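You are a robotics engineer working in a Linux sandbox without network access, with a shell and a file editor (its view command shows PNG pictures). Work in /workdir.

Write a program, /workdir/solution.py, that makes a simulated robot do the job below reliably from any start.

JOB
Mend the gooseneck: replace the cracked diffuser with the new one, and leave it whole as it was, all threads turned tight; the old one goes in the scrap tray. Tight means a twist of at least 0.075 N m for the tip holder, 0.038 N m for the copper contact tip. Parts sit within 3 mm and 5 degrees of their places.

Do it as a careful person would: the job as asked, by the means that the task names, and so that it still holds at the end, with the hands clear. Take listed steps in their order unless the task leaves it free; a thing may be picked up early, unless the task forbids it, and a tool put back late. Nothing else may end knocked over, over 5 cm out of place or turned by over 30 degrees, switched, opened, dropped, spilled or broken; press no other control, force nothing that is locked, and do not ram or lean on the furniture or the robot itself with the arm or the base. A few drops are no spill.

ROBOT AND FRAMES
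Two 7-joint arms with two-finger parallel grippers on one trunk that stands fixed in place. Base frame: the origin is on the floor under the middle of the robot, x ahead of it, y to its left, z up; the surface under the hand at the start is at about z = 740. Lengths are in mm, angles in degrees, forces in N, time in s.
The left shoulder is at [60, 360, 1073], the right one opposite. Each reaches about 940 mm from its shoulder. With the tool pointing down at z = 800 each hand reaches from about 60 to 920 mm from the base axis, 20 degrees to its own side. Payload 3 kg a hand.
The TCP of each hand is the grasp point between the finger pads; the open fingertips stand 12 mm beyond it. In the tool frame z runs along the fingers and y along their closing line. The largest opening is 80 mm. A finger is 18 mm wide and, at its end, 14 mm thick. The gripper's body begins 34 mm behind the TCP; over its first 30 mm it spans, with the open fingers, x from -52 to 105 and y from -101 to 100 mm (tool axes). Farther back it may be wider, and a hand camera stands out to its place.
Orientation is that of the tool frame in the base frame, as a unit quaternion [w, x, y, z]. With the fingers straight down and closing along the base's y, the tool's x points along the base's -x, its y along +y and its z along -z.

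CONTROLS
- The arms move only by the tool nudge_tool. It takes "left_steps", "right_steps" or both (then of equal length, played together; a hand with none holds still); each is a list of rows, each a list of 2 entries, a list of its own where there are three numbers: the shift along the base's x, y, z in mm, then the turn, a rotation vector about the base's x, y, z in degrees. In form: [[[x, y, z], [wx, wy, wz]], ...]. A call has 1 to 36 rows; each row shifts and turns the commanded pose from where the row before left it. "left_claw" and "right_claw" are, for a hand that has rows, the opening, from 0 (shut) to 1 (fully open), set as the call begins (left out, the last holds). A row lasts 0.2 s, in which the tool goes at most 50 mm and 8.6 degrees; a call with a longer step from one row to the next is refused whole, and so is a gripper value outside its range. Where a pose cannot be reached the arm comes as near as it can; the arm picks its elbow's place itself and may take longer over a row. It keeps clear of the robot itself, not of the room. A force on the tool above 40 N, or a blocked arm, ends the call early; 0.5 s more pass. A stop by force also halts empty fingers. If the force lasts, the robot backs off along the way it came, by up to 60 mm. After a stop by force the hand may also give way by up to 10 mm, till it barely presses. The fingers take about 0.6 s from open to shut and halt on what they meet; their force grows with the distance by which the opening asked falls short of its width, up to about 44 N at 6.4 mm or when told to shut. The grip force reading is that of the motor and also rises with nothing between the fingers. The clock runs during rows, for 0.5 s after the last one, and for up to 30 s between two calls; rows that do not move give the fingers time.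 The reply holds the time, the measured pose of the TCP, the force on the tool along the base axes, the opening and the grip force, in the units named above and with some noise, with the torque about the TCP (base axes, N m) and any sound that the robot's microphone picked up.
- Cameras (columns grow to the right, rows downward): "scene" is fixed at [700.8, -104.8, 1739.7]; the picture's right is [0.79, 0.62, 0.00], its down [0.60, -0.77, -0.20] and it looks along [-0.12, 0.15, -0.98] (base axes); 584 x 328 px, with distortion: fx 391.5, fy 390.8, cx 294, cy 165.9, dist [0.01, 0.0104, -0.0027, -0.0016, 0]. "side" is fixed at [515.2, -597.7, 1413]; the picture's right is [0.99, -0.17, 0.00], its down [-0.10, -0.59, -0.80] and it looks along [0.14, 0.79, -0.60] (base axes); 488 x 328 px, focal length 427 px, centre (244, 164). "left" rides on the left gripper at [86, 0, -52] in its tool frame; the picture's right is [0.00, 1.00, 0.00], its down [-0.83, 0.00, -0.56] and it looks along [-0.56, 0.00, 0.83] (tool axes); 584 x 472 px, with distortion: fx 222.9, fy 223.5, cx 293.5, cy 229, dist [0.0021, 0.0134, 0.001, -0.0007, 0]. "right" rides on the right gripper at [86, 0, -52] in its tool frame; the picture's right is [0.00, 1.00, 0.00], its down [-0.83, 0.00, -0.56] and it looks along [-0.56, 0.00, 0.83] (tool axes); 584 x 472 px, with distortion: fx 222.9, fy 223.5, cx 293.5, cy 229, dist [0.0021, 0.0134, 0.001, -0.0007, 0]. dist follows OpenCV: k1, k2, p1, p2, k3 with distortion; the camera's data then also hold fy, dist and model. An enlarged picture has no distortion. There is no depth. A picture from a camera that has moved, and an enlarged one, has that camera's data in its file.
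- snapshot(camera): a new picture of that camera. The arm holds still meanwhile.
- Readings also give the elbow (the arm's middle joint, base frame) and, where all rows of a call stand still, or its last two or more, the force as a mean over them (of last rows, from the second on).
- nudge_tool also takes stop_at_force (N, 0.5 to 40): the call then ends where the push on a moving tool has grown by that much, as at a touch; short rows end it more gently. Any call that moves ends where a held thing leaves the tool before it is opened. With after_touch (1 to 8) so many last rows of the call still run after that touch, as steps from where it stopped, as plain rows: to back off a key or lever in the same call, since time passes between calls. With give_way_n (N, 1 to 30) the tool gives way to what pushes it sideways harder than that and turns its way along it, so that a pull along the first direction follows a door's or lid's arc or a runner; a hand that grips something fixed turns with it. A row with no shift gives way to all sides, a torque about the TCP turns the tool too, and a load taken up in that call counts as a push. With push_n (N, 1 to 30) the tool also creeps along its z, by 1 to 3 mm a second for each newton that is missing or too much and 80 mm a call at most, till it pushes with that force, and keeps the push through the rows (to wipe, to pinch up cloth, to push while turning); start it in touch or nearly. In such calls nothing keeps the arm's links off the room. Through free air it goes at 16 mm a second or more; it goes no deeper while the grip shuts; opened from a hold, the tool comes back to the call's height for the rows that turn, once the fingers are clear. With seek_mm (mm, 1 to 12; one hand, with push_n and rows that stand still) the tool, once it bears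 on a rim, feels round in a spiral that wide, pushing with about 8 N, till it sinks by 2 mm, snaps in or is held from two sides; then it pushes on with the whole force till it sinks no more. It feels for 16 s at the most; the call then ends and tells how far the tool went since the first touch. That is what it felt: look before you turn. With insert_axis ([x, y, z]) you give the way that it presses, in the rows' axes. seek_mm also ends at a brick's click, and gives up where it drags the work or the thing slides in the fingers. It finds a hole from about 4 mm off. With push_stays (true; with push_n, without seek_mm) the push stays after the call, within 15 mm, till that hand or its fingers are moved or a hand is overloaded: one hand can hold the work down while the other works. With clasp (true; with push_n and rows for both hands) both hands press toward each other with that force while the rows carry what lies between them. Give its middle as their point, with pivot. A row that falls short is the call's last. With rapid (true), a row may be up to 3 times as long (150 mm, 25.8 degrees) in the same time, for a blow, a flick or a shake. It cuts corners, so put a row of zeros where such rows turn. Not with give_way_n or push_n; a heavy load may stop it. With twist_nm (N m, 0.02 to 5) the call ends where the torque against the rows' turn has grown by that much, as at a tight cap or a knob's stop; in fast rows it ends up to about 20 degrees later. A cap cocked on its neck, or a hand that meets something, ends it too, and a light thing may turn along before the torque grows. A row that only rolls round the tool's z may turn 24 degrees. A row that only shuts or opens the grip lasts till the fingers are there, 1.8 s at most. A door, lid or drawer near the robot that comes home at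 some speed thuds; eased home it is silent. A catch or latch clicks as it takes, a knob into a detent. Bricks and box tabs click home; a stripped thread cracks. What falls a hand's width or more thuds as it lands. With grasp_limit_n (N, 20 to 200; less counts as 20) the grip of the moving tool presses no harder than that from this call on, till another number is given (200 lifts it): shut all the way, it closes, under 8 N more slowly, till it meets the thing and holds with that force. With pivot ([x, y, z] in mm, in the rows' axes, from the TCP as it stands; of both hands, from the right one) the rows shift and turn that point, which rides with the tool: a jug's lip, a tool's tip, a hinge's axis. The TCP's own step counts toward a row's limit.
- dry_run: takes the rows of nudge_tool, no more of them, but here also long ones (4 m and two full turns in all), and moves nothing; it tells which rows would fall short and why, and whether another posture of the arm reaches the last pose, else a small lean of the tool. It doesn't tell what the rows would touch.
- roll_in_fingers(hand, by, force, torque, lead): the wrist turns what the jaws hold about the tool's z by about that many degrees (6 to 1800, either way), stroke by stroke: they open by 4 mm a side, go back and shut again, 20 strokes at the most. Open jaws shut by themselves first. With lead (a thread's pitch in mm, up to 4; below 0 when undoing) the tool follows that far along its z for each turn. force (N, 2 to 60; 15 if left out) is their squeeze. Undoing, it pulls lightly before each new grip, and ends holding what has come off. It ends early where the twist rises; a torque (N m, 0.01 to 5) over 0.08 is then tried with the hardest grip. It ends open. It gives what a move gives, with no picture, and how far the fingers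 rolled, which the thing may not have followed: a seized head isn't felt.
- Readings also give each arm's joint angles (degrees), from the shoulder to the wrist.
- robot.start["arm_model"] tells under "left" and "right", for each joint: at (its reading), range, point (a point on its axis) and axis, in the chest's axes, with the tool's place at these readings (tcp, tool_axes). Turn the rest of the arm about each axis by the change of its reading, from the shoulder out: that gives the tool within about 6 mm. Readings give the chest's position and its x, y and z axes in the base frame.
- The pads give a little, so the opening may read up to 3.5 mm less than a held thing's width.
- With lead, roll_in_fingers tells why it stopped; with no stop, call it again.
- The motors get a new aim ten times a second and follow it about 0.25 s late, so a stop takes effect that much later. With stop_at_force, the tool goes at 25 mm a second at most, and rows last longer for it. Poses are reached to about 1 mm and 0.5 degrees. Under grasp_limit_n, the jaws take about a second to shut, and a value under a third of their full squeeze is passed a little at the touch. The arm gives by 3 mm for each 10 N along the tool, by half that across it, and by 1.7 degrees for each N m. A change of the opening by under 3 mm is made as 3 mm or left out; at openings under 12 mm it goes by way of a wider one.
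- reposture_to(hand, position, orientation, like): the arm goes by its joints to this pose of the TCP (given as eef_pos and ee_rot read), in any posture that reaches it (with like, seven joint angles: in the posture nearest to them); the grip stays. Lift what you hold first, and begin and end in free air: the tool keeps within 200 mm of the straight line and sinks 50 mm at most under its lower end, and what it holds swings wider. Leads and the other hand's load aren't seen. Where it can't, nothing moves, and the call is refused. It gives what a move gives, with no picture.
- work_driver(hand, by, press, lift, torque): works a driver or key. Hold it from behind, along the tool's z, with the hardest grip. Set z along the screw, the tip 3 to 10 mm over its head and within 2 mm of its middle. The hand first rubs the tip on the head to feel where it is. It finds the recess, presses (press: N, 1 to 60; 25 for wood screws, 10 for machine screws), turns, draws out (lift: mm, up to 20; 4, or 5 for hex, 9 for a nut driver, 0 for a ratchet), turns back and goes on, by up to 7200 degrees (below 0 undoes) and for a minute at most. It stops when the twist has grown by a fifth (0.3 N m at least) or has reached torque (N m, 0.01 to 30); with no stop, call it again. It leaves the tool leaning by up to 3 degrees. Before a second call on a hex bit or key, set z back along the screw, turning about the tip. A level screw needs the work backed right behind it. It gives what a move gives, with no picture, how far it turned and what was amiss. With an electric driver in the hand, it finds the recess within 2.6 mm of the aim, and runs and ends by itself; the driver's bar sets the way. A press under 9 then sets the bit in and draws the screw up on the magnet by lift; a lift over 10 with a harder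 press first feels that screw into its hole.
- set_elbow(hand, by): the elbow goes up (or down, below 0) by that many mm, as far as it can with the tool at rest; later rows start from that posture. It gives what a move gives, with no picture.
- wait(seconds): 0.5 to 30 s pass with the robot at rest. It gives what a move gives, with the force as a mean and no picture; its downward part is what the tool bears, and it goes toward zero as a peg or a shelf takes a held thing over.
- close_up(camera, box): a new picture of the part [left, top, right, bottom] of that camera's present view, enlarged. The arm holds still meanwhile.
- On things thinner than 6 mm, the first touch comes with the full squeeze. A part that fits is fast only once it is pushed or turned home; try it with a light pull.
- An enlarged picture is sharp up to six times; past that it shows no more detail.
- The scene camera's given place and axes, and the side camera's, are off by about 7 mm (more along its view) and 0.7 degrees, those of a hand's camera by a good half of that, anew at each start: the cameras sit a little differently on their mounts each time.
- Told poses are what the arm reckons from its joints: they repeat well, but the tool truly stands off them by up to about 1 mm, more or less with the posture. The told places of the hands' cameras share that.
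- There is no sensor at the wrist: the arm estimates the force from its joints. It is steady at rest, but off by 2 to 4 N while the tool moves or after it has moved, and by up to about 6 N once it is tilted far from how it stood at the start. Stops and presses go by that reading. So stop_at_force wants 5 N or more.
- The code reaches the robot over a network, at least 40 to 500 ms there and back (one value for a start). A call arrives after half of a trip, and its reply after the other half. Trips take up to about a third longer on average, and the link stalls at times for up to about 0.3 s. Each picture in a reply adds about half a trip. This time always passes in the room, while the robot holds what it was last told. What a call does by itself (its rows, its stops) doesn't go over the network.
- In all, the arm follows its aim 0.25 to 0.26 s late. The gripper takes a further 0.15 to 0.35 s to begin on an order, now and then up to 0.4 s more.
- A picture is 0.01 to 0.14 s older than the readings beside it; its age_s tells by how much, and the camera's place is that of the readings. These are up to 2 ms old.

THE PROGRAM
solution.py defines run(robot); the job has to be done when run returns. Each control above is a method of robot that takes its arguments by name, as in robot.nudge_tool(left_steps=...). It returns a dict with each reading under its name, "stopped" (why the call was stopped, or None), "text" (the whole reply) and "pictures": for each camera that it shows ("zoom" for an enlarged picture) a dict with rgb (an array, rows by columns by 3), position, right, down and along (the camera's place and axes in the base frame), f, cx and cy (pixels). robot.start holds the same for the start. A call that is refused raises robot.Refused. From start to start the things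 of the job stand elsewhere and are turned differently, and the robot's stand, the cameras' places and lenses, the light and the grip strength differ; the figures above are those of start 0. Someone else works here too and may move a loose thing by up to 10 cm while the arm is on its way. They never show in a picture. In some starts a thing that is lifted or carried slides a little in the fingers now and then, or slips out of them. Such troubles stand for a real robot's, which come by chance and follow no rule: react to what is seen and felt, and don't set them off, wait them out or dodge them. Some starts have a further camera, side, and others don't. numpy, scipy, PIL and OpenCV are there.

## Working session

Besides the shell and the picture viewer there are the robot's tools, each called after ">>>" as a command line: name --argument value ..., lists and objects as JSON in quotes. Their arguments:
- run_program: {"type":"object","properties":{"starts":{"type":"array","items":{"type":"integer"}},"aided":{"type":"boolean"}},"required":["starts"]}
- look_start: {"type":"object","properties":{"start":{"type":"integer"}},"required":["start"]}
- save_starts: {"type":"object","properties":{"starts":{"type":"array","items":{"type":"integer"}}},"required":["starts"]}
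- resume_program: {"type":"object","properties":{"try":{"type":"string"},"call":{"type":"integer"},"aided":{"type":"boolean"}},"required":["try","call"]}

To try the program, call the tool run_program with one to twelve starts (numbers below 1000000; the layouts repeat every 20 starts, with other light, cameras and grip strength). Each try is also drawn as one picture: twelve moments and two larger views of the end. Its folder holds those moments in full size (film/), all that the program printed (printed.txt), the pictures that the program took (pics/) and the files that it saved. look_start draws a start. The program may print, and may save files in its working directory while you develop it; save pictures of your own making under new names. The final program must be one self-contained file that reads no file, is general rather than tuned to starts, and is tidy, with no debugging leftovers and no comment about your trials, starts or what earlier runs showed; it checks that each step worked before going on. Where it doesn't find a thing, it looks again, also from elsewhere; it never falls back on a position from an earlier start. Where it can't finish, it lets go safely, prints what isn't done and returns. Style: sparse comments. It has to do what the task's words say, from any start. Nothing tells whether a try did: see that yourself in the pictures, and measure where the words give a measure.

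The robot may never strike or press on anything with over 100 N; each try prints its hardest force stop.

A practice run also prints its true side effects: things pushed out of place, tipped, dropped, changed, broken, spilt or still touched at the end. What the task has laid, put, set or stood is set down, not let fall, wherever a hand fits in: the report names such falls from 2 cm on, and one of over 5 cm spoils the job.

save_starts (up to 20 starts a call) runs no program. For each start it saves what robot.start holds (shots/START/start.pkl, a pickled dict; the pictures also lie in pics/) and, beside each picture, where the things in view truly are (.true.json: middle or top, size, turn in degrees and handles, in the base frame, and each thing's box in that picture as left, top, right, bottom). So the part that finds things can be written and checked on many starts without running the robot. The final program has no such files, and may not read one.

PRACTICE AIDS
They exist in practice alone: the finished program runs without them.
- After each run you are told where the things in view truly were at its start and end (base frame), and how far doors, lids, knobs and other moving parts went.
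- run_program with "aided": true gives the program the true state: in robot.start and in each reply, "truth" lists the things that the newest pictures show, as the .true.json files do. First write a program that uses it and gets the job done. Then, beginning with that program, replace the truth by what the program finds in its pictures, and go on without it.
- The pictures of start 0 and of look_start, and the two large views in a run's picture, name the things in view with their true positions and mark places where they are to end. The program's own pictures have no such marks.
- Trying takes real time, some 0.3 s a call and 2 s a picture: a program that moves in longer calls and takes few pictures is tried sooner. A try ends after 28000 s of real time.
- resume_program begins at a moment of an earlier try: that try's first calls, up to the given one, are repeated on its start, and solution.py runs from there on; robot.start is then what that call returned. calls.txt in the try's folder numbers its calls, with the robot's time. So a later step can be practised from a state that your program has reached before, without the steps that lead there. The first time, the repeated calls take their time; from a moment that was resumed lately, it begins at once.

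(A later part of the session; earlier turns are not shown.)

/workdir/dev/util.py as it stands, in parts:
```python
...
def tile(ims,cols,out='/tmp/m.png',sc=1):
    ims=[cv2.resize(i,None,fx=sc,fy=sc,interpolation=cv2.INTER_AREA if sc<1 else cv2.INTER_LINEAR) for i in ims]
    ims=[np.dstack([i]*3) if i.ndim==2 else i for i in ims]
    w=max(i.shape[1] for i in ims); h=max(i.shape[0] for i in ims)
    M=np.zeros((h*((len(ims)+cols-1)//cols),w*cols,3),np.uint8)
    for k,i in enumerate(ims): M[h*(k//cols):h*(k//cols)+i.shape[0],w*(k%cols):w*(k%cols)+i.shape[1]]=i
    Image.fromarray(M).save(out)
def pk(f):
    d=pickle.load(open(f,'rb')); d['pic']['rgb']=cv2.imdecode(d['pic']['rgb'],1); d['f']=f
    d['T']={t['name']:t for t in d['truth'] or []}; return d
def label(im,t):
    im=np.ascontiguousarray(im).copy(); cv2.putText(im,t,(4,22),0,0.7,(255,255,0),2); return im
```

View /workdir/runs/020_start2/film.png

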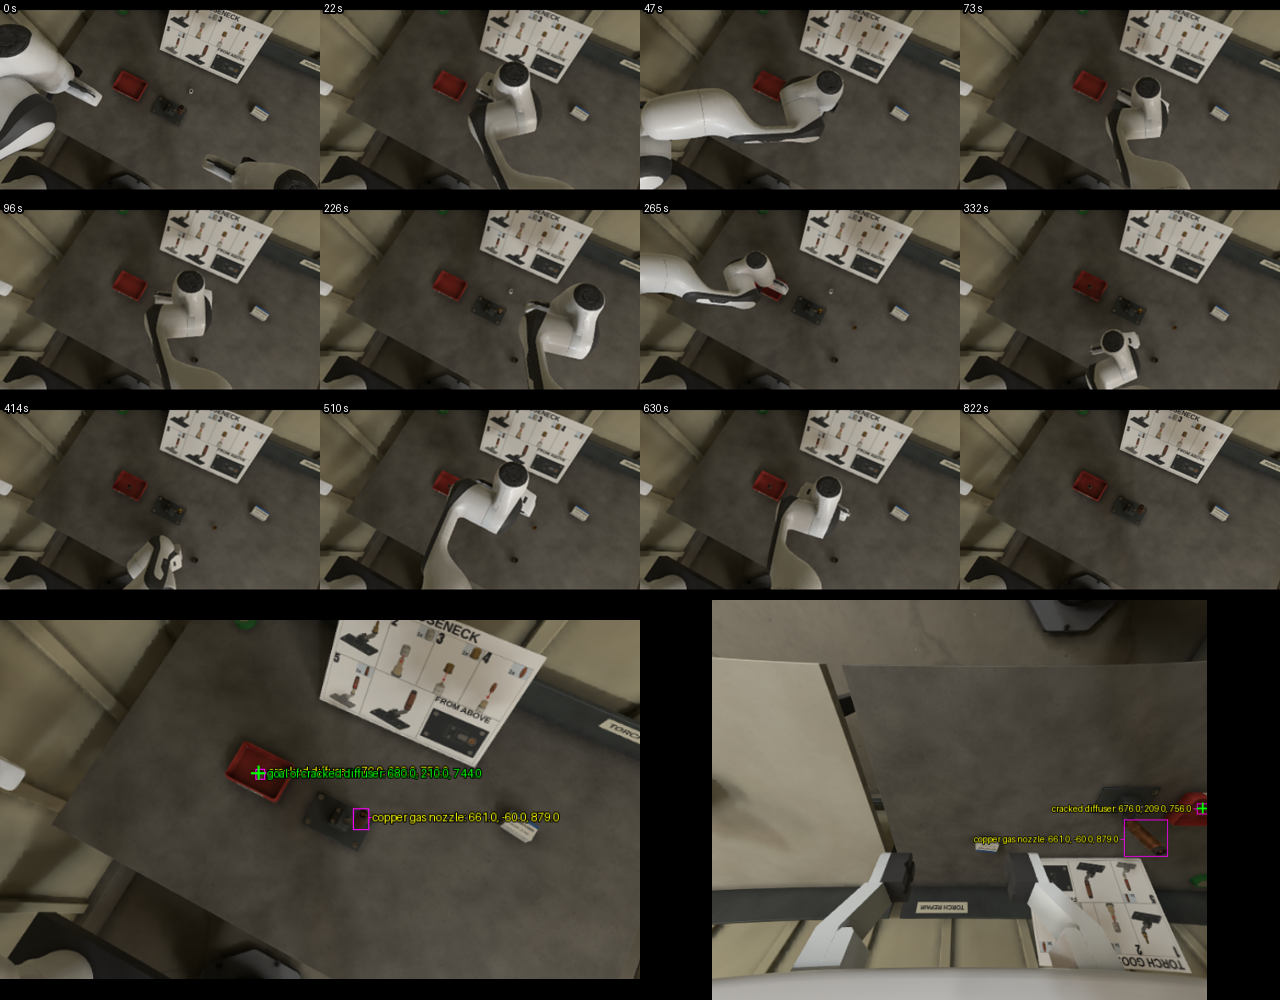

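```bash
cd /workdir && sed -n 215,520p runs/020_start2/log.txt | cut -c1-200 | grep -v ' dry '
```

```text
      REC new diffuser True 0.88 tint [ 0.89 -0.   -0.02] foot_h 11.1  TRUE [492.0, -63.0, 749.0] tilt 90
  176 t386 nudg r _claw=1.0 [473.6, -73.8, 1005.8] y34.8 p-0.1 F[-0.4, 2.0, 2.7] w80.0 g0 
      fit@177 DIFFUSER [494.31 -73.64 750.72] [-0.3   0.95 -0.02] 0.88
      REC new diffuser True 0.88 tint [ 0.89 -0.   -0.02] foot_h 10.2  TRUE [492.0, -63.0, 749.0] tilt 90
  178 t387 nudg r _claw=1.0 [474.5, -73.5, 1005.5] y34.8 p-0.0 F[-1.5, 0.9, 1.4] w80.0 g0 
      fit@179 DIFFUSER [494.12 -73.73 750.85] [-0.3   0.95 -0.02] 0.85
      REC new diffuser True 0.85 tint [ 0.96 -0.   -0.02] foot_h 10.4  TRUE [492.0, -63.0, 749.0] tilt 90
      WAY right new diffuser (array([488.68, -56.57, 757.04]), 107.60185075029977, -52, np.float64(42.760000000000005))
  181 t392 nudg r _claw=0.53 [488.7, -56.5, 1004.9] y107.5 p-52.0 F[-0.8, 1.1, 0.8] w43.0 g0 
  182 t394 nudg r  [489.3, -56.8, 788.2] y107.8 p-51.9 F[-0.3, 2.9, 0.8] w43.0 g0 
      fit@183 DIFFUSER [495.67 -73.47 749.13] [-0.31  0.95 -0.01] 0.86
      REC new diffuser True 0.86 tint [ 0.79 -0.   -0.02] foot_h 8.6  TRUE [492.0, -63.0, 749.0] tilt 90
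  184 t396 nudg r force=8.0 [489.4, -56.5, 765.3] y107.7 p-51.7 F[0.8, 1.6, 3.1] w43.0 g0 
  185 t397 nudg r  [490.3, -56.1, 765.0] y107.7 p-51.7 F[0.6, 1.4, 2.1] w43.0 g0 
  186 t398 nudg r  [490.2, -56.1, 765.0] y107.7 p-51.7 F[0.5, 1.3, 2.2] w43.0 g0 
  187 t399 nudg r force=8.0 [490.2, -56.3, 756.1] y107.8 p-51.8 F[0.2, 1.7, 2.4] w43.0 g0 
  188 t401 nudg r _claw=0.0 [490.3, -56.1, 756.2] y107.1 p-51.6 F[0.3, 1.6, 2.1] w16.8 g40 
  189 t402 nudg r  [490.6, -56.0, 776.4] y107.2 p-51.8 F[0.6, 1.9, -0.4] w16.8 g40 
  190 t405 nudg r  [489.9, -56.7, 1005.7] y107.5 p-52.1 F[-0.4, 2.3, 0.1] w16.8 g40 
  191 t408 nudg r  [484.4, -34.5, 1006.0] y40.1 p0.3 F[0.0, 0.9, -0.3] w16.8 g40 
      fit@193 DIFFUSER [479.73 -39.44 988.26] [0.46 0.39 0.8 ] 0.86
      HELD new diffuser True [ 6.84 -0.81 17.71] lean 37.2 foot-post [-179.79   20.09  247.76]  TRUE [486.0, -34.0, 996.0] tilt 142
      WAY right new diffuser (array([480.11, -37.22, 759.03]), 40, np.float64(36.0), 34.8)
  195 t411 nudg r  [480.2, -37.0, 1005.6] y39.8 p36.0 F[-0.3, 0.8, 0.4] w16.8 g40 
  196 t414 nudg r  [480.6, -37.1, 777.3] y39.9 p35.9 F[-0.3, 0.3, -0.5] w16.8 g40 
  197 t416 nudg r force=6.0 [480.5, -37.1, 758.9] y39.9 p35.8 F[-1.2, 0.3, 0.2] w16.8 g40 stopped in row 8 (right hand): TOUCH; 
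  198 t418 nudg r _claw=0.43 [480.6, -37.2, 758.8] y39.9 p35.8 F[-1.0, 0.1, -0.1] w34.9 g0 
  199 t419 nudg r  [480.3, -37.5, 783.6] y39.9 p35.8 F[-2.1, 1.1, -2.9] w34.9 g0 
  200 t422 nudg r  [479.8, -37.7, 1005.1] y40.3 p35.9 F[-2.7, 0.9, -1.7] w34.9 g0 
      fit@201 DIFFUSER [486.95 -24.49 750.21] [ 0.51  0.86 -0.01] 0.37
      REC new diffuser False 0.37 tint 0 foot_h 9.7  TRUE [486.0, -33.0, 752.0] tilt 180
  202 t425 nudg r _claw=1.0 [469.4, -46.4, 1006.2] y37.4 p-0.2 F[0.2, 2.6, -0.6] w80.0 g0 
      fit@203 DIFFUSER [484.97 -32.41 739.69] [-0.   -0.01  1.  ] 0.94
      REC new diffuser True 0.94 tint [ 0.69 -0.01 -0.03] foot_h -0.8  TRUE [486.0, -33.0, 752.0] tilt 180
  204 t426 nudg r _claw=1.0 [469.1, -44.1, 1005.2] y37.4 p-0.2 F[0.7, 0.7, -0.5] w80.0 g0 
      fit@205 DIFFUSER [484.87 -32.55 739.79] [-0.   -0.01  1.  ] 0.94
      REC new diffuser True 0.94 tint [ 0.68 -0.01 -0.03] foot_h -0.7  TRUE [486.0, -33.0, 752.0] tilt 180
      WAY right new diffuser (array([484.84, -32.63, 755.79]), 40, 0, 42.8)
  206 t429 nudg r _claw=0.53 [484.4, -33.3, 1006.0] y39.8 p0.4 F[-0.4, 0.4, -0.4] w43.0 g0 
  207 t431 nudg r  [484.9, -32.3, 791.4] y40.1 p-0.1 F[0.2, 0.7, 0.5] w43.0 g0 
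      fit@208 DIFFUSER [485.6  -32.53 740.  ] [ 0. -0.  1.] 0.83
      REC new diffuser True 0.83 tint [ 0.82 -0.02 -0.05] foot_h -0.5  TRUE [486.0, -33.0, 752.0] tilt 180
  209 t433 nudg r force=8.0 [485.3, -32.0, 763.9] y40.1 p0.0 F[0.5, 1.2, 1.1] w43.0 g0 
  210 t434 nudg r  [486.1, -33.2, 763.9] y40.0 p0.0 F[0.5, 1.7, 0.8] w43.0 g0 
  211 t435 nudg r  [485.6, -32.4, 764.0] y40.0 p0.0 F[0.6, 1.0, 0.6] w43.0 g0 
  212 t436 nudg r force=8.0 [486.0, -32.6, 755.8] y40.0 p0.0 F[-0.1, 1.3, 1.0] w43.0 g0 
  213 t438 nudg r _claw=0.0 [486.0, -32.5, 755.8] y40.0 p0.0 F[-0.1, 1.3, 1.2] w17.0 g40 
  214 t440 nudg r  [485.3, -32.5, 775.2] y40.0 p0.0 F[0.3, 2.6, -0.3] w17.0 g40 
  215 t442 nudg r  [485.8, -32.1, 1005.3] y40.0 p0.0 F[-0.9, 1.4, -0.9] w17.0 g40 
  216 t444 nudg r  [658.8, -60.4, 1005.6] y0.1 p-0.2 F[-2.7, 1.0, -0.3] w17.0 g40 
      fit@217 DIFFUSER [653.35 -59.98 992.66] [-0.   -0.01  1.  ] 0.60
      fit@217 DIFFUSER [ 633.92  -60.09 1002.15] [0.66 0.01 0.75] 0.88
      HELD new diffuser True [24.86  0.35  3.55] lean 41.4 foot-post [-25.6   -0.56 261.65]  TRUE [659.0, -61.0, 1001.0] tilt 180
!!! the new diffuser has shifted in the fingers
  218 t447 nudg r  [484.7, -34.2, 1005.5] y40.1 p0.2 F[0.9, 1.4, 0.4] w17.0 g40 
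      fit@220 DIFFUSER [467.37 -42.69 998.81] [0.4  0.37 0.84] 0.50
      fit@220 DIFFUSER [465.56 -31.29 999.33] [0.51 0.43 0.75] 0.24
      HELD new diffuser False [24.86  0.35  3.55] lean 41.4 foot-post [-194.03    9.57  261.34]  TRUE [485.0, -35.0, 1001.0] tilt 180
      WAY right new diffuser (array([497.78, -24.02, 758.83]), 40, np.float64(36.0), 35.0)
  222 t451 nudg r  [498.1, -23.5, 1005.9] y39.9 p36.1 F[-1.6, 1.5, -0.6] w17.0 g40 
  223 t453 nudg r  [497.1, -23.7, 777.8] y39.8 p36.0 F[-0.9, 0.2, 0.5] w17.0 g40 
  224 t454 nudg r force=6.0 [497.3, -24.6, 777.7] y39.8 p36.0 F[-0.9, 0.4, 0.7] w17.0 g40 right hand out of reach, approached as far as the arm can: row 1 (row 1: joint 6 at its end (1 is at the shoul
!!! the right arm was stopped or fell short
  225 t457 nudg r  [498.0, -25.0, 1005.5] y40.1 p35.6 F[-0.5, 1.0, -1.8] w17.0 g40 
  226 t459 nudg r  [484.5, -33.6, 1005.7] y40.1 p-0.1 F[-0.6, 1.8, -0.3] w17.0 g40 
      fit@228 DIFFUSER [469.49 -41.65 999.28] [0.34 0.32 0.89] 0.49
      fit@228 DIFFUSER [466.74 -27.41 997.23] [0.5  0.42 0.75] 0.00
      HELD new diffuser False [24.86  0.35  3.55] lean 41.4 foot-post [-194.27   10.17  261.7 ]  TRUE [484.0, -34.0, 1002.0] tilt 180
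      WAY right new diffuser (array([497.78, -24.02, 758.83]), 40, np.float64(36.0), 35.0)
  230 t463 nudg r  [496.9, -24.4, 1005.4] y40.1 p36.2 F[-2.9, 1.0, -1.0] w17.0 g40 
  231 t465 nudg r  [498.3, -23.4, 777.6] y39.9 p36.2 F[-1.2, 1.1, -1.4] w17.0 g40 
  232 t466 nudg r force=6.0 [498.8, -23.4, 777.1] y39.7 p35.6 F[-1.2, 0.6, -1.3] w17.0 g40 right hand out of reach, approached as far as the arm can: row 1 (row 1: joint 6 at its end (1 is at the shou
!!! the right arm was stopped or fell short
  233 t469 nudg r  [498.7, -23.3, 1005.7] y39.7 p35.6 F[-2.1, 0.8, -0.9] w17.0 g40 
  234 t471 nudg r  [484.8, -34.5, 1005.8] y40.2 p0.3 F[0.5, 1.8, -0.7] w17.0 g40 
      fit@236 DIFFUSER [468.21 -44.92 998.13] [0.5  0.46 0.73] 0.48
      fit@236 DIFFUSER [466.24 -31.21 998.22] [0.52 0.43 0.74] 0.24
      HELD new diffuser False [24.86  0.35  3.55] lean 41.4 foot-post [-193.92    9.25  261.64]  TRUE [485.0, -35.0, 1001.0] tilt 180
      WAY right new diffuser (array([497.78, -24.02, 758.83]), 40, np.float64(36.0), 35.0)
  238 t474 nudg r  [497.4, -24.5, 1005.6] y40.1 p35.8 F[-2.3, 0.7, 0.8] w17.0 g40 
  239 t478 nudg r  [497.8, -23.2, 776.8] y39.9 p35.9 F[-2.1, 0.1, 0.6] w17.0 g40 
  240 t480 nudg r force=6.0 [497.7, -23.5, 757.9] y39.9 p35.9 F[-1.6, -0.1, 0.1] w17.0 g40 stopped in row 8 (right hand): TOUCH; 
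  241 t482 nudg r _claw=0.44 [497.7, -23.5, 757.8] y39.9 p35.9 F[-1.6, -0.3, 0.1] w35.1 g0 
  242 t484 nudg r  [497.5, -23.6, 782.6] y40.0 p35.8 F[-1.5, 1.2, -1.5] w35.1 g0 
  243 t486 nudg r  [498.5, -24.0, 1005.4] y39.9 p36.1 F[-2.2, 0.7, -2.2] w35.1 g0 
      fit@244 DIFFUSER [495.14 -33.09 749.88] [0.31 0.95 0.  ] 0.00
      REC new diffuser False 0.00 tint 0 foot_h 9.4  TRUE [508.0, -16.0, 752.0] tilt 180
  245 t488 nudg r _claw=1.0 [468.1, -46.0, 1006.2] y37.6 p0.1 F[1.0, 3.3, -1.9] w79.8 g0 
      fit@246 DIFFUSER [506.75 -15.   739.74] [-0.   -0.01  1.  ] 0.93
      REC new diffuser True 0.93 tint [0.74 0.   0.  ] foot_h -0.8  TRUE [508.0, -16.0, 752.0] tilt 180
  247 t490 nudg r _claw=1.0 [491.0, -27.6, 1004.9] y37.7 p-0.4 F[-1.2, 0.7, 0.3] w79.8 g0 
      fit@248 DIFFUSER [507.1  -14.94 739.54] [-0.   -0.01  1.  ] 0.93
      REC new diffuser True 0.93 tint [0.75 0.   0.01] foot_h -1.0  TRUE [508.0, -16.0, 752.0] tilt 180
  249 t491 nudg r _claw=1.0 [491.1, -26.4, 1005.7] y37.7 p0.2 F[-0.9, 0.8, 0.0] w79.8 g0 
      fit@250 DIFFUSER [506.77 -15.03 739.75] [-0.   -0.01  1.  ] 0.92
      REC new diffuser True 0.92 tint [0.75 0.01 0.01] foot_h -0.8  TRUE [508.0, -16.0, 752.0] tilt 180
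      WAY right new diffuser (array([506.77, -15.11, 755.75]), 30, 0, 42.8)
  251 t494 nudg r _claw=0.53 [506.6, -15.5, 1005.1] y30.0 p0.1 F[-0.4, 0.1, -0.7] w42.8 g0 
  252 t496 nudg r  [506.6, -15.0, 791.3] y30.0 p0.1 F[0.4, 1.2, 0.5] w42.8 g0 
      fit@253 DIFFUSER [508.12 -15.02 739.75] [ 0. -0.  1.] 0.81
      REC new diffuser True 0.81 tint [ 0.74 -0.   -0.02] foot_h -0.7  TRUE [508.0, -16.0, 752.0] tilt 180
  254 t498 nudg r force=8.0 [509.1, -15.1, 763.7] y30.0 p0.1 F[-0.5, 1.3, 0.8] w42.8 g0 
  255 t499 nudg r  [507.6, -14.5, 763.5] y30.0 p0.1 F[0.7, 1.0, 0.2] w42.8 g0 
  256 t500 nudg r  [508.2, -15.7, 763.5] y30.0 p0.1 F[0.2, 1.4, 0.1] w42.8 g0 
  257 t501 nudg r  [508.2, -15.6, 763.5] y30.0 p0.1 F[0.2, 1.4, 0.1] w42.8 g0 
  258 t502 nudg r  [508.7, -14.2, 763.6] y30.0 p0.1 F[-0.2, 0.9, -0.3] w42.8 g0 
  259 t503 nudg r force=8.0 [508.3, -14.3, 756.2] y30.0 p0.1 F[-0.9, 1.1, 1.5] w42.8 g0 
  260 t504 nudg r _claw=0.0 [508.3, -14.3, 756.3] y30.0 p0.1 F[-0.9, 1.2, 1.6] w17.8 g39 
  261 t506 nudg r  [508.4, -14.4, 775.8] y30.0 p0.1 F[-0.1, 1.4, -2.3] w17.8 g40 
  262 t508 nudg r  [508.5, -14.7, 1005.8] y29.9 p-0.2 F[-0.2, 0.8, -1.2] w17.6 g40 
  263 t510 nudg r  [659.0, -59.1, 1005.0] y-0.2 p0.3 F[-0.7, 0.2, 0.2] w17.6 g40 
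      fit@264 DIFFUSER [651.99 -58.98 992.13] [-0.01 -0.01  1.  ] 0.58
      fit@264 DIFFUSER [ 634.62  -61.56 1000.45] [0.66 0.01 0.75] 0.88
      HELD new diffuser True [24.4  -2.58  4.4 ] lean 41.9 foot-post [-24.9   -2.04 259.95]  TRUE [658.0, -60.0, 1001.0] tilt 180
!!! the new diffuser has shifted in the fingers
  265 t514 nudg r  [484.9, -35.4, 1005.5] y40.5 p-0.1 F[0.6, 1.7, -0.7] w17.6 g40 
      fit@267 DIFFUSER [467.48 -44.74 999.68] [0.41 0.35 0.84] 0.53
      fit@267 DIFFUSER [484.53 -35.64 988.57] [0.07 0.06 1.  ] 0.68
      HELD new diffuser True [ 0.4   0.05 16.93] lean 5.2 foot-post [-174.99   23.89  248.07]  TRUE [484.0, -36.0, 1001.0] tilt 180
      WAY right new diffuser (array([483.73, -35.31, 757.44]), 40, np.float64(5.0), 35.6)
  269 t516 nudg r  [483.0, -34.6, 1006.3] y39.6 p5.0 F[-0.9, 1.3, -1.1] w17.6 g40 
  270 t518 nudg r  [484.4, -35.1, 774.6] y40.0 p4.9 F[-1.4, 0.3, 1.1] w17.6 g39 
  271 t521 nudg r force=6.0 [484.2, -35.1, 756.8] y40.0 p4.9 F[0.8, 1.3, 2.2] w17.6 g40 stopped in row 8 (right hand): TOUCH; 
  272 t522 nudg r _claw=0.45 [484.2, -35.1, 756.8] y40.0 p4.9 F[0.7, 1.4, 2.1] w35.7 g0 
  273 t524 nudg r  [483.9, -35.4, 781.5] y40.0 p4.9 F[0.4, 1.1, -1.8] w35.7 g0 
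  274 t526 nudg r  [484.0, -35.6, 1005.7] y40.2 p4.9 F[-1.1, 1.3, -1.9] w35.7 g0 
      fit@275 DIFFUSER [483.33 -34.56 739.57] [-0.   -0.01  1.  ] 0.93
      REC new diffuser True 0.93 tint [0.66 0.   0.01] foot_h -0.9  TRUE [484.0, -36.0, 752.0] tilt 175
  276 t528 nudg r _claw=1.0 [467.8, -46.9, 1005.7] y37.8 p-0.1 F[1.9, 1.1, -0.4] w80.0 g0 
      fit@277 DIFFUSER [483.76 -34.85 739.54] [ 0. -0.  1.] 0.93
      REC new diffuser True 0.93 tint [0.62 0.   0.  ] foot_h -1.0  TRUE [484.0, -36.0, 752.0] tilt 175
  278 t530 nudg r _claw=1.0 [467.9, -46.9, 1005.8] y37.3 p0.0 F[1.7, 1.3, -0.7] w80.0 g0 
      fit@279 DIFFUSER [483.54 -34.96 739.56] [-0.   -0.01  1.  ] 0.94
      REC new diffuser True 0.94 tint [0.69 0.   0.01] foot_h -0.9  TRUE [484.0, -36.0, 752.0] tilt 175
      WAY right new diffuser (array([483.54, -35.03, 755.56]), 40, 0, 42.8)
  280 t532 nudg r _claw=0.53 [482.9, -34.0, 1004.7] y39.9 p0.0 F[-0.4, 1.4, 0.3] w43.0 g0 
  281 t534 nudg r  [483.7, -36.1, 791.3] y39.8 p0.0 F[0.4, 1.5, 0.7] w43.0 g0 
      fit@282 DIFFUSER [484.54 -34.9  739.78] [ 0. -0.  1.] 0.82
      REC new diffuser True 0.82 tint [ 0.78 -0.   -0.02] foot_h -0.7  TRUE [484.0, -36.0, 752.0] tilt 175
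  283 t536 nudg r force=8.0 [484.4, -34.4, 763.4] y40.4 p0.0 F[0.0, -0.3, 0.9] w43.0 g0 
  284 t537 nudg r  [484.3, -34.5, 763.5] y40.3 p0.0 F[-0.1, -0.4, 1.0] w43.0 g0 
  285 t538 nudg r  [484.8, -35.7, 763.7] y40.3 p0.0 F[-0.7, 0.0, 0.3] w43.0 g0 
  286 t539 nudg r  [484.7, -34.5, 763.8] y40.4 p0.0 F[-0.6, -0.6, 0.1] w43.0 g0 
  287 t540 nudg r  [484.7, -34.6, 763.7] y40.2 p0.0 F[-0.6, -0.6, 0.1] w43.0 g0 
  288 t541 nudg r force=8.0 [484.4, -34.8, 755.8] y40.2 p0.0 F[0.3, -0.3, 0.4] w43.0 g0 
  289 t543 nudg r _claw=0.0 [484.4, -34.8, 755.6] y40.4 p0.0 F[0.4, -0.4, 0.5] w17.6 g40 
  290 t544 nudg r  [484.3, -35.1, 775.2] y40.4 p0.0 F[0.2, 2.0, -1.6] w17.6 g40 
  291 t546 nudg r  [484.8, -34.9, 912.9] y40.4 p0.1 F[-0.9, 1.0, -1.0] w0.0 g20 stopped in row 5 (right hand): the held thing left the tool; the commanded pose is now the measured one
!!! the new diffuser slipped out of the fingers
  292 t548 nudg r  [484.6, -35.2, 1005.7] y40.4 p0.0 F[-0.4, 0.8, -1.5] w0.0 g21 
  293 t550 wait r conds=2.0 [484.6, -35.0, 1005.5] y40.4 p0.0 F[-0.5, 0.5, -1.3] w0.0 g21 
  294 t552 nudg r _claw=1.0 [469.2, -47.2, 1100.4] y37.6 p-0.0 F[-0.7, 2.4, -0.9] w79.8 g0 
      fit@296 DIFFUSER [429.09  -7.3  739.77] [ 0.01 -0.01  1.  ] 0.90
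      REC new diffuser True 0.90 tint [ 0.85 -0.03 -0.04] foot_h -0.7  TRUE [431.0, -8.0, 752.0] tilt 0
  297 t555 nudg r _claw=1.0 [414.6, -21.2, 1005.3] y43.3 p0.1 F[0.2, 1.8, 0.4] w79.8 g0 
      fit@298 DIFFUSER [429.36  -7.72 739.72] [ 0. -0.  1.] 0.92
      REC new diffuser True 0.92 tint [ 0.85 -0.03 -0.05] foot_h -0.8  TRUE [431.0, -8.0, 752.0] tilt 0
  299 t556 nudg r _claw=1.0 [414.6, -21.2, 1005.3] y43.8 p0.2 F[0.1, 1.5, 0.3] w79.8 g0 
      fit@300 DIFFUSER [429.6   -7.72 739.71] [ 0. -0.  1.] 0.93
      REC new diffuser True 0.93 tint [ 0.84 -0.03 -0.05] foot_h -0.8  TRUE [431.0, -8.0, 752.0] tilt 0
      WAY right new diffuser (array([429.65,  -7.72, 755.71]), 40, 0, 42.8)
  301 t558 nudg r _claw=0.53 [429.4, -8.2, 1005.2] y40.2 p-0.1 F[-0.8, 0.5, -0.8] w42.8 g0 
  302 t560 nudg r  [429.7, -7.6, 791.4] y39.8 p-0.0 F[1.3, 2.3, 2.1] w42.8 g0 
      fit@303 DIFFUSER [430.22  -7.96 740.15] [ 0.01 -0.    1.  ] 0.94
      REC new diffuser True 0.94 tint [ 0.95 -0.03 -0.07] foot_h -0.4  TRUE [431.0, -8.0, 752.0] tilt 0
  304 t563 nudg r force=8.0 [430.6, -8.5, 765.0] y39.8 p0.0 F[-0.4, 1.4, 0.9] w42.8 g0 
  305 t564 nudg r  [430.1, -7.5, 764.7] y39.8 p-0.0 F[0.1, 1.0, 0.3] w42.8 g0 
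  306 t565 nudg r  [430.1, -7.6, 764.7] y39.8 p-0.0 F[0.0, 0.9, 0.3] w42.8 g0 
  307 t566 nudg r  [430.6, -8.4, 764.9] y39.8 p-0.0 F[0.0, 1.3, 0.0] w42.8 g0 
  308 t566 nudg r  [430.2, -7.5, 764.7] y39.8 p-0.0 F[0.4, 0.8, -0.3] w42.8 g0 
  309 t568 nudg r force=8.0 [430.1, -7.3, 755.9] y39.8 p-0.0 F[1.1, 0.6, 1.8] w42.8 g0 
  310 t569 nudg r _claw=0.0 [430.1, -7.3, 755.9] y39.8 p-0.0 F[1.2, 0.7, 1.8] w18.1 g40 
  311 t571 nudg r  [430.1, -7.6, 775.9] y39.8 p0.1 F[-0.6, 1.6, -3.3] w18.1 g40 
  312 t574 nudg r  [429.8, -8.1, 1005.9] y39.9 p-0.0 F[0.9, 1.3, -2.1] w18.1 g40 
  313 t576 nudg r  [660.0, -59.7, 1004.8] y0.2 p0.1 F[-0.1, -0.3, 0.2] w18.1 g40 
      fit@314 DIFFUSER [659.57 -59.36 989.58] [ 0.   -0.02  1.  ] 0.74
      HELD new diffuser True [ 0.46  0.22 15.22] lean 0.2 foot-post [  0.05   0.16 249.08]  TRUE [660.0, -60.0, 1001.0] tilt 1
  315 t578 nudg r  [660.2, -59.7, 911.4] y-0.3 p0.2 F[0.1, 1.3, 1.6] w18.1 g39 
      fit@316 DIFFUSER [659.82 -59.31 896.07] [-0.   -0.01  1.  ] 0.79
      HELD new diffuser True [ 0.44  0.42 15.33] lean 0.2 foot-post [  0.3    0.21 155.57]  TRUE [660.0, -60.0, 908.0] tilt 0
  317 t579 nudg r  [660.1, -59.3, 911.9] y-0.2 p0.2 F[0.3, 1.2, 1.6] w18.1 g40 
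  318 t580 nudg r  [659.4, -59.9, 911.9] y-0.2 p0.2 F[1.0, 1.4, 0.9] w18.1 g40 
  319 t581 nudg r  [659.9, -61.0, 911.8] y-0.2 p0.2 F[1.0, 1.8, 0.7] w18.1 g40 
  320 t582 nudg r  [660.1, -59.5, 911.6] y-0.2 p0.2 F[0.9, 1.1, 0.9] w18.1 g40 
  321 t584 nudg r force=7.0 [660.2, -59.1, 897.4] y-0.2 p0.2 F[0.4, 0.6, 0.3] w18.1 g40 
      fit@322 DIFFUSER [659.7  -59.12 881.82] [-0.   -0.01  1.  ] 0.78
      HELD new diffuser True [ 0.57  0.01 15.58] lean 0.2 foot-post [  0.18   0.4  141.32]  TRUE [660.0, -60.0, 894.0] tilt 0
  323 t585 nudg r  [660.2, -59.1, 897.6] y-0.2 p0.2 F[0.3, 0.6, 0.3] w18.1 g40 
  324 t586 nudg r  [659.8, -59.7, 897.7] y-0.2 p0.2 F[1.0, 1.0, -0.6] w18.1 g40 
  325 t588 nudg r force=7.0 [660.0, -59.8, 870.8] y-0.3 p0.2 F[-0.8, 1.3, 5.6] w18.1 g40 
      OFFER new diffuser 114.71783162017448
  326 t591 nudg r _claw=0.53 [660.0, -59.8, 870.8] y-0.2 p0.2 F[0.4, 1.5, 1.0] w43.0 g0 
  327 t592 nudg r  [659.9, -60.1, 907.0] y-0.2 p0.2 F[0.0, 0.1, -2.0] w43.0 g0 
      fit@328 DIFFUSER [659.64 -59.76 855.04] [ 0. -0.  1.] 0.89
      REC new diffuser True 0.89 tint [ 0.82 -0.03 -0.04] foot_h 114.5  TRUE [660.0, -60.0, 867.0] tilt 0
=== STEP 328 ['screw the tip holder tight']
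  329 t594 nudg r  [659.0, -59.5, 1006.0] y-0.2 p0.2 F[-0.2, 1.0, -1.5] w43.0 g0 
  330 t596 nudg r _claw=1.0 [664.6, -238.6, 1005.5] y11.4 p-0.1 F[-0.1, 2.0, -0.3] w80.0 g0 
      fit@331 HOLDER [ 682.89 -234.88  741.13] [ 0. -0.  1.] 0.92
      REC tip holder True 0.92 tint [-0.13  0.57  0.76] foot_h 0.6  TRUE [684.0, -236.0, 749.0] tilt 0
      WAY right tip holder (array([ 682.95, -234.94,  756.63]), 10, 0, 39)
  332 t599 nudg r _claw=0.49 [682.7, -235.1, 1005.2] y10.2 p-0.2 F[-2.2, 0.7, -0.3] w39.1 g0 
  333 t601 nudg r  [682.8, -234.9, 809.6] y10.2 p0.0 F[0.3, 0.7, -0.3] w39.1 g0 
      fit@334 HOLDER [ 683.85 -234.74  740.51] [ 0. -0.  1.] 0.93
      REC tip holder True 0.93 tint [-0.24  0.66  0.89] foot_h 0.0  TRUE [684.0, -236.0, 749.0] tilt 0
  335 t604 nudg r force=8.0 [684.2, -235.3, 765.0] y9.8 p0.1 F[-0.1, 2.8, 0.8] w39.1 g0 
  336 t605 nudg r  [683.8, -234.4, 765.3] y9.8 p0.1 F[-0.1, 2.1, 0.4] w39.1 g0 
  337 t606 nudg r  [683.8, -234.5, 765.3] y9.8 p0.1 F[-0.1, 2.1, 0.5] w39.1 g0 
  338 t606 nudg r  [684.2, -235.2, 765.1] y9.8 p0.1 F[-0.2, 2.9, 0.5] w39.1 g0 
  339 t607 nudg r  [684.2, -235.2, 765.2] y9.8 p0.1 F[-0.3, 2.8, 0.4] w39.1 g0 
  340 t609 nudg r force=8.0 [683.6, -235.2, 756.0] y9.8 p0.1 F[-0.7, 1.8, 0.5] w39.1 g0 
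  341 t610 nudg r _claw=0.0 [683.6, -235.4, 755.9] y9.8 p0.1 F[-0.7, 1.6, 0.6] w13.4 g40 
  342 t612 nudg r  [683.3, -234.6, 775.2] y9.8 p0.1 F[0.4, 1.0, -2.0] w13.4 g40 
  343 t614 nudg r  [683.4, -235.1, 1006.6] y9.8 p-0.0 F[-0.1, 1.9, -2.5] w13.4 g40 
  344 t620 nudg r  [659.3, -58.9, 1004.3] y179.9 p0.3 F[-0.5, 0.4, 0.3] w13.4 g40 
      fit@345 HOLDER [658.85 -58.77 986.84] [ 0.01 -0.    1.  ] 0.96
      HELD tip holder True [-0.34 -0.09 17.46] lean -0.3 foot-post [ -0.67   0.75 246.34]  TRUE [659.0, -59.0, 995.0] tilt 0
  346 t622 nudg r  [660.5, -60.1, 913.7] y179.8 p-0.3 F[0.4, 1.4, 0.4] w13.4 g40 
      fit@347 HOLDER [659.87 -59.96 896.3 ] [-0.   -0.01  1.  ] 0.91
      HELD tip holder True [-0.73 -0.14 17.4 ] lean -0.2 foot-post [  0.35  -0.43 155.8 ]  TRUE [660.0, -61.0, 905.0] tilt 0
  348 t623 nudg r  [659.9, -58.9, 914.0] y179.8 p-0.3 F[0.8, 1.4, 0.0] w13.4 g40 
  349 t624 nudg r  [659.6, -60.4, 913.8] y179.8 p-0.3 F[1.0, 1.6, -0.5] w13.4 g40 
  350 t625 nudg r  [660.3, -59.8, 913.4] y179.8 p-0.3 F[0.4, 1.0, -0.4] w13.4 g40 
  351 t626 nudg r force=7.0 [660.6, -59.7, 906.7] y179.8 p-0.3 F[-0.7, 0.6, 0.6] w13.4 g40 
      fit@352 HOLDER [660.2  -59.65 889.24] [-0.01 -0.01  1.  ] 0.92
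      HELD tip holder True [-0.51 -0.05 17.46] lean 0.1 foot-post [  0.68  -0.13 148.74]  TRUE [661.0, -60.0, 898.0] tilt 0
  353 t628 nudg r  [660.6, -59.6, 907.0] y179.8 p-0.3 F[-0.8, 0.6, 0.6] w13.4 g40 
  354 t629 nudg r  [659.1, -59.1, 907.0] y179.8 p-0.3 F[0.3, 0.2, 0.5] w13.4 g40 
  355 t630 nudg r  [659.7, -60.3, 906.8] y179.8 p-0.3 F[-0.1, 1.1, 0.5] w13.4 g40 
  356 t630 nudg r  [660.0, -59.6, 906.7] y179.8 p-0.3 F[-0.1, 0.1, -0.9] w13.4 g40 
  357 t632 nudg r force=7.0 [659.9, -59.5, 901.4] y179.8 p-0.2 F[0.4, 0.8, 0.9] w13.4 g40 stopped in row 5 (right hand): TOUCH; 
      OFFER tip holder 143.43725733893416
  358 t638 nudg r  [659.5, -59.3, 900.7] y0.3 p-0.3 F[-5.2, -1.3, 5.5] w13.4 g40 
  359 t700 roll r by=1800.0 lead=1.0 force=25.0 orque=0.16 [659.7, -59.9, 897.8] y-100.3 p-0.1 F[-1.2, 0.6, -0.4] w22.7 g0 fingers rolled: 1000.0
  360 t743 roll r by=1800.0 lead=1.0 force=25.0 orque=0.16 [659.5, -59.4, 897.4] y114.1 p-0.4 F[-1.0, 0.6, -1.1] w22.7 g0 fingers rolled: 260.0 | stopped: the twist at the wrist rose to the torque ask
  361 t745 nudg r _claw=0.49 [659.5, -59.4, 897.5] y114.1 p-0.4 F[-1.1, 0.5, -1.1] w38.6 g0 
  362 t747 nudg r  [659.4, -59.5, 950.8] y114.1 p-0.4 F[0.6, 1.5, -0.5] w38.6 g0 
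      fit@363 HOLDER [659.6  -59.96 879.89] [0. 0. 1.] 0.92
      REC tip holder True 0.92 tint [-0.21  0.69  0.91] foot_h 139.4  TRUE [660.0, -60.0, 888.0] tilt 0
=== STEP 363 ['tighten the contact tip']
  364 t748 nudg r  [659.3, -59.5, 1006.3] y114.1 p-0.4 F[0.5, 1.6, -2.3] w38.6 g0 
  365 t752 nudg r _claw=0.33 [660.2, -59.2, 1004.4] y0.0 p-0.1 F[-0.1, 1.9, 0.3] w25.6 g0 
  366 t754 nudg r  [659.3, -59.4, 937.1] y0.1 p-0.1 F[-0.1, 1.5, -0.2] w25.6 g0 
  367 t755 nudg r force=8.0 [659.0, -60.1, 910.8] y0.1 p-0.1 F[-1.3, 1.3, 0.9] w25.6 g0 
  368 t767 roll r by=720.0 lead=1.0 force=45.0 orque=0.07 [658.5, -59.3, 911.2] y-5.3 p-0.1 F[1.1, 0.5, 1.1] w16.8 g0 fingers rolled: 1.0 | stopped: the twist at the wrist rose to the torque asked for
  369 t769 nudg r _claw=0.49 [658.5, -59.3, 911.2] y-5.3 p-0.1 F[1.1, 0.6, 1.1] w38.9 g0 
  370 t770 nudg r  [659.0, -59.6, 950.7] y-5.3 p-0.1 F[1.4, 1.2, -1.9] w38.9 g0 
      fit@371 HOLDER [659.29 -59.27 879.44] [ 0.01 -0.    1.  ] 0.93
      REC tip holder True 0.93 tint [-0.27  0.69  0.93] foot_h 138.9  TRUE [660.0, -60.0, 888.0] tilt 0
=== STEP 371 ['push the nozzle home']
  372 t772 nudg r  [659.1, -59.8, 1005.4] y-5.3 p0.0 F[0.5, 2.6, -0.8] w38.9 g0 
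  373 t774 nudg r _claw=1.0 [487.9, -214.6, 1004.6] y18.6 p-0.1 F[-0.4, 2.5, -0.4] w79.8 g0 
      fit@374 NOZZLE [ 507.06 -208.35  741.45] [ 0.01 -0.    1.  ] 0.89
      REC nozzle True 0.89 tint [-0.34  0.42  0.19] foot_h 0.9  TRUE [508.0, -209.0, 782.0] tilt 0
      WAY right nozzle (array([ 507.27, -208.42,  799.45]), 20, 0, 49.7)
  375 t777 nudg r _claw=0.62 [507.8, -208.7, 1006.1] y20.2 p-0.1 F[-2.1, 2.1, 0.3] w49.8 g0 
  376 t779 nudg r  [507.3, -208.7, 853.5] y20.2 p0.1 F[-0.3, 1.2, -0.1] w49.8 g0 
      fit@377 NOZZLE [ 507.53 -208.64  740.5 ] [ 0. -0.  1.] 0.90
      REC nozzle True 0.90 tint [-0.27  0.56  0.38] foot_h 0.0  TRUE [508.0, -209.0, 782.0] tilt 0
  378 t782 nudg r force=8.0 [507.4, -208.6, 806.5] y19.7 p0.1 F[0.1, 0.1, 0.7] w49.8 g0 
  379 t783 nudg r  [507.4, -208.7, 806.7] y19.7 p0.1 F[0.1, 0.2, 0.5] w49.8 g0 
  380 t784 nudg r  [507.4, -208.7, 806.6] y19.7 p0.1 F[0.0, 0.1, 0.6] w49.8 g0 
  381 t784 nudg r  [508.2, -208.0, 806.8] y19.7 p0.1 F[-0.4, 0.0, 0.4] w49.8 g0 
  382 t785 nudg r  [507.4, -208.7, 806.8] y19.7 p0.1 F[0.2, 0.5, -0.1] w49.8 g0 
  383 t786 nudg r force=8.0 [507.7, -209.0, 798.9] y19.7 p0.1 F[-0.7, 0.9, -0.2] w49.8 g0 
  384 t789 nudg r _claw=0.0 [507.7, -209.0, 798.7] y19.7 p0.1 F[-0.7, 1.0, -0.4] w25.4 g40 
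  385 t790 nudg r  [507.0, -209.1, 818.8] y19.7 p0.1 F[-0.5, 1.9, -4.6] w25.4 g41 
  386 t793 nudg r  [507.5, -209.2, 1005.3] y19.7 p0.0 F[0.3, 1.8, -2.3] w25.4 g40 
  387 t795 nudg r  [659.5, -59.6, 1004.9] y-0.1 p0.2 F[-1.7, 0.3, -2.0] w25.4 g40 
      fit@388 NOZZLE [659.94 -59.19 946.57] [ 0. -0.  1.] 0.90
      HELD nozzle True [-0.2   0.42 58.33] lean 0.4 foot-post [  0.42   0.34 206.07]  TRUE [660.0, -60.0, 988.0] tilt 0
  389 t796 nudg r  [659.7, -60.1, 989.0] y0.0 p0.3 F[-0.2, 2.7, -1.2] w25.4 g41 
      fit@390 NOZZLE [659.03 -59.53 930.07] [ 0. -0.  1.] 0.90
      HELD nozzle True [ 1.03  0.45 58.93] lean 0.5 foot-post [ -0.49  -0.   189.57]  TRUE [660.0, -60.0, 972.0] tilt 0
  391 t797 nudg r  [659.3, -59.0, 988.6] y0.0 p0.3 F[-0.6, 1.8, -1.8] w25.4 g40 
  392 t798 nudg r  [660.2, -60.1, 988.3] y0.0 p0.3 F[-0.4, 2.8, -1.5] w25.4 g40 
  393 t802 nudg r force=7.0 [660.6, -60.3, 943.4] y0.0 p0.3 F[0.2, 2.0, -0.8] w25.4 g40 
      fit@394 NOZZLE [660.38 -60.18 884.72] [ 0.01 -0.    1.  ] 0.86
      HELD nozzle True [ 0.57  0.12 58.67] lean 0.8 foot-post [  0.86  -0.65 144.22]  TRUE [662.0, -61.0, 927.0] tilt 0
  395 t803 nudg r  [659.0, -59.7, 943.4] y0.0 p0.3 F[0.7, 1.6, -1.7] w25.4 g39 
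  396 t804 nudg r  [660.3, -60.4, 944.2] y-0.1 p0.2 F[0.7, 1.7, -1.4] w25.4 g40 
  397 t805 nudg r  [660.1, -59.8, 943.7] y0.0 p0.3 F[0.6, 1.7, -0.9] w25.4 g40 
  398 t806 nudg r  [659.6, -58.8, 943.4] y0.0 p0.3 F[0.9, 1.1, -1.1] w25.4 g39 
  399 t809 nudg r force=7.0 [659.2, -59.5, 905.8] y0.0 p0.2 F[-0.7, 1.7, -2.1] w25.4 g40 stopped in row 15 (right hand): TOUCH; 
      OFFER nozzle 106.62401282179553
  400 t812 nudg r force=24.0 [660.0, -59.3, 895.7] y-0.1 p0.7 F[-3.6, -1.3, 20.8] w25.4 g40 heard: snap
  401 t815 nudg r _claw=0.62 [659.8, -59.3, 895.7] y-0.1 p0.7 F[-1.1, 1.1, 1.0] w49.6 g0 
  402 t817 nudg r  [659.0, -58.7, 940.7] y0.0 p0.1 F[-0.7, 2.1, -0.8] w49.6 g0 
      fit@403 NOZZLE [658.92 -59.08 837.42] [ 0.02 -0.    1.  ] 0.92
      REC nozzle True 0.92 tint [-0.43  0.61  0.44] foot_h 96.9  TRUE [661.0, -60.0, 879.0] tilt 1
=== STEP 403 withdraw
  404 t818 nudg r  [659.8, -59.1, 1006.1] y-0.1 p0.1 F[0.5, 1.4, -0.8] w49.6 g0 
  405 t822 nudg r  [419.8, -480.2, 1130.6] y0.1 p0.3 F[-1.0, 2.9, -0.3] w49.6 g0 
=== STEP 405 withdraw
!!! The gooseneck is mended.
```

```bash
cd /workdir && cat dev/util.py; cat dev/v1.py; ls runs/020_start2/d | tr '\n' ' '
```

```text
import json,glob,os,pickle,numpy as np,cv2
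from PIL import Image
def load(f):
    p=json.load(open(f[:-4]+'.json')); p={k:(np.array(v) if isinstance(v,list) else v) for k,v in p.items()}
    p['rgb']=np.array(Image.open(f).convert('RGB')); return p
def tile(ims,cols,out='/tmp/m.png',sc=1):
    ims=[cv2.resize(i,None,fx=sc,fy=sc,interpolation=cv2.INTER_AREA if sc<1 else cv2.INTER_LINEAR) for i in ims]
    ims=[np.dstack([i]*3) if i.ndim==2 else i for i in ims]
    w=max(i.shape[1] for i in ims); h=max(i.shape[0] for i in ims)
    M=np.zeros((h*((len(ims)+cols-1)//cols),w*cols,3),np.uint8)
    for k,i in enumerate(ims): M[h*(k//cols):h*(k//cols)+i.shape[0],w*(k%cols):w*(k%cols)+i.shape[1]]=i
    Image.fromarray(M).save(out)
def pk(f):
    d=pickle.load(open(f,'rb')); d['pic']['rgb']=cv2.imdecode(d['pic']['rgb'],1); d['f']=f
    d['T']={t['name']:t for t in d['truth'] or []}; return d
def label(im,t):
    im=np.ascontiguousarray(im).copy(); cv2.putText(im,t,(4,22),0,0.7,(255,255,0),2); return im
import sys; sys.path.insert(0,'dev')
from util import *
runs=['016_start1']+['017_start%d'%i for i in (2,5,6,7,9,13)]
pat=sys.argv[1]; cols=int(sys.argv[2]); sc=float(sys.argv[3])
ims=[]
for r in (sys.argv[4:] or runs):
    for f in sorted(glob.glob(f'runs/{r}/d/{pat}.pk')):
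        d=pk(f); ims.append(label(d['pic']['rgb'],r[-7:]+' '+os.path.basename(f)[:-3]))
tile(ims,cols,sc=sc); print(len(ims))
003_right.pk 004_left.pk 005_zoom.pk 006_zoom.pk 010_zoom.pk 012_zoom.pk 014_zoom.pk 016_zoom.pk 018_zoom.pk 026_zoom.pk 028_zoom.pk 030_zoom.pk 032_zoom.pk 034_zoom.pk 038_zoom.pk 050_right.pk 051_zoom.pk 058_zoom.pk 061_zoom.pk 074_right.pk 075_zoom.pk 082_zoom.pk 086_zoom.pk 094_left.pk 095_zoom.pk 103_zoom.pk 106_zoom.pk 108_zoom.pk 112_zoom.pk 123_right.pk 124_zoom.pk 132_zoom.pk 134_zoom.pk 137_zoom.pk 144_zoom.pk 146_right.pk 147_zoom.pk 154_zoom.pk 156_zoom.pk 158_zoom.pk 161_zoom.pk 174_right.pk 175_zoom.pk 177_zoom.pk 179_zoom.pk 183_zoom.pk 192_right.pk 193_zoom.pk 201_zoom.pk 203_zoom.pk 205_zoom.pk 208_zoom.pk 217_zoom.pk 219_right.pk 220_zoom.pk 227_right.pk 228_zoom.pk 235_right.pk 236_zoom.pk 244_zoom.pk 246_zoom.pk 248_zoom.pk 250_zoom.pk 253_zoom.pk 264_zoom.pk 266_right.pk 267_zoom.pk 275_zoom.pk 277_zoom.pk 279_zoom.pk 282_zoom.pk 295_right.pk 296_zoom.pk 298_zoom.pk 300_zoom.pk 303_zoom.pk 314_zoom.pk 316_zoom.pk 322_zoom.pk 328_zoom.pk 331_zoom.pk 334_zoom.pk 345_zoom.pk 347_zoom.pk 352_zoom.pk 363_zoom.pk 371_zoom.pk 374_zoom.pk 377_zoom.pk 388_zoom.pk 390_zoom.pk 394_zoom.pk 403_zoom.pk 
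```

```bash
cd /workdir && cat > /tmp/a.py <<'E'
import sys; sys.path.insert(0,'dev')
from util import *
ims=[]
for n in (137,161,208,253,314,144,217,264,183,193,220,267):
    d=pk(f'runs/020_start2/d/{n:03d}_zoom.pk'); ims.append(label(d['pic']['rgb'],str(n)+' tilt %s'%d['T'].get('new diffuser',{}).get('tilt')))
tile(ims,4,sc=0.8)
E
python /tmp/a.py
```

```text
(no output)
```

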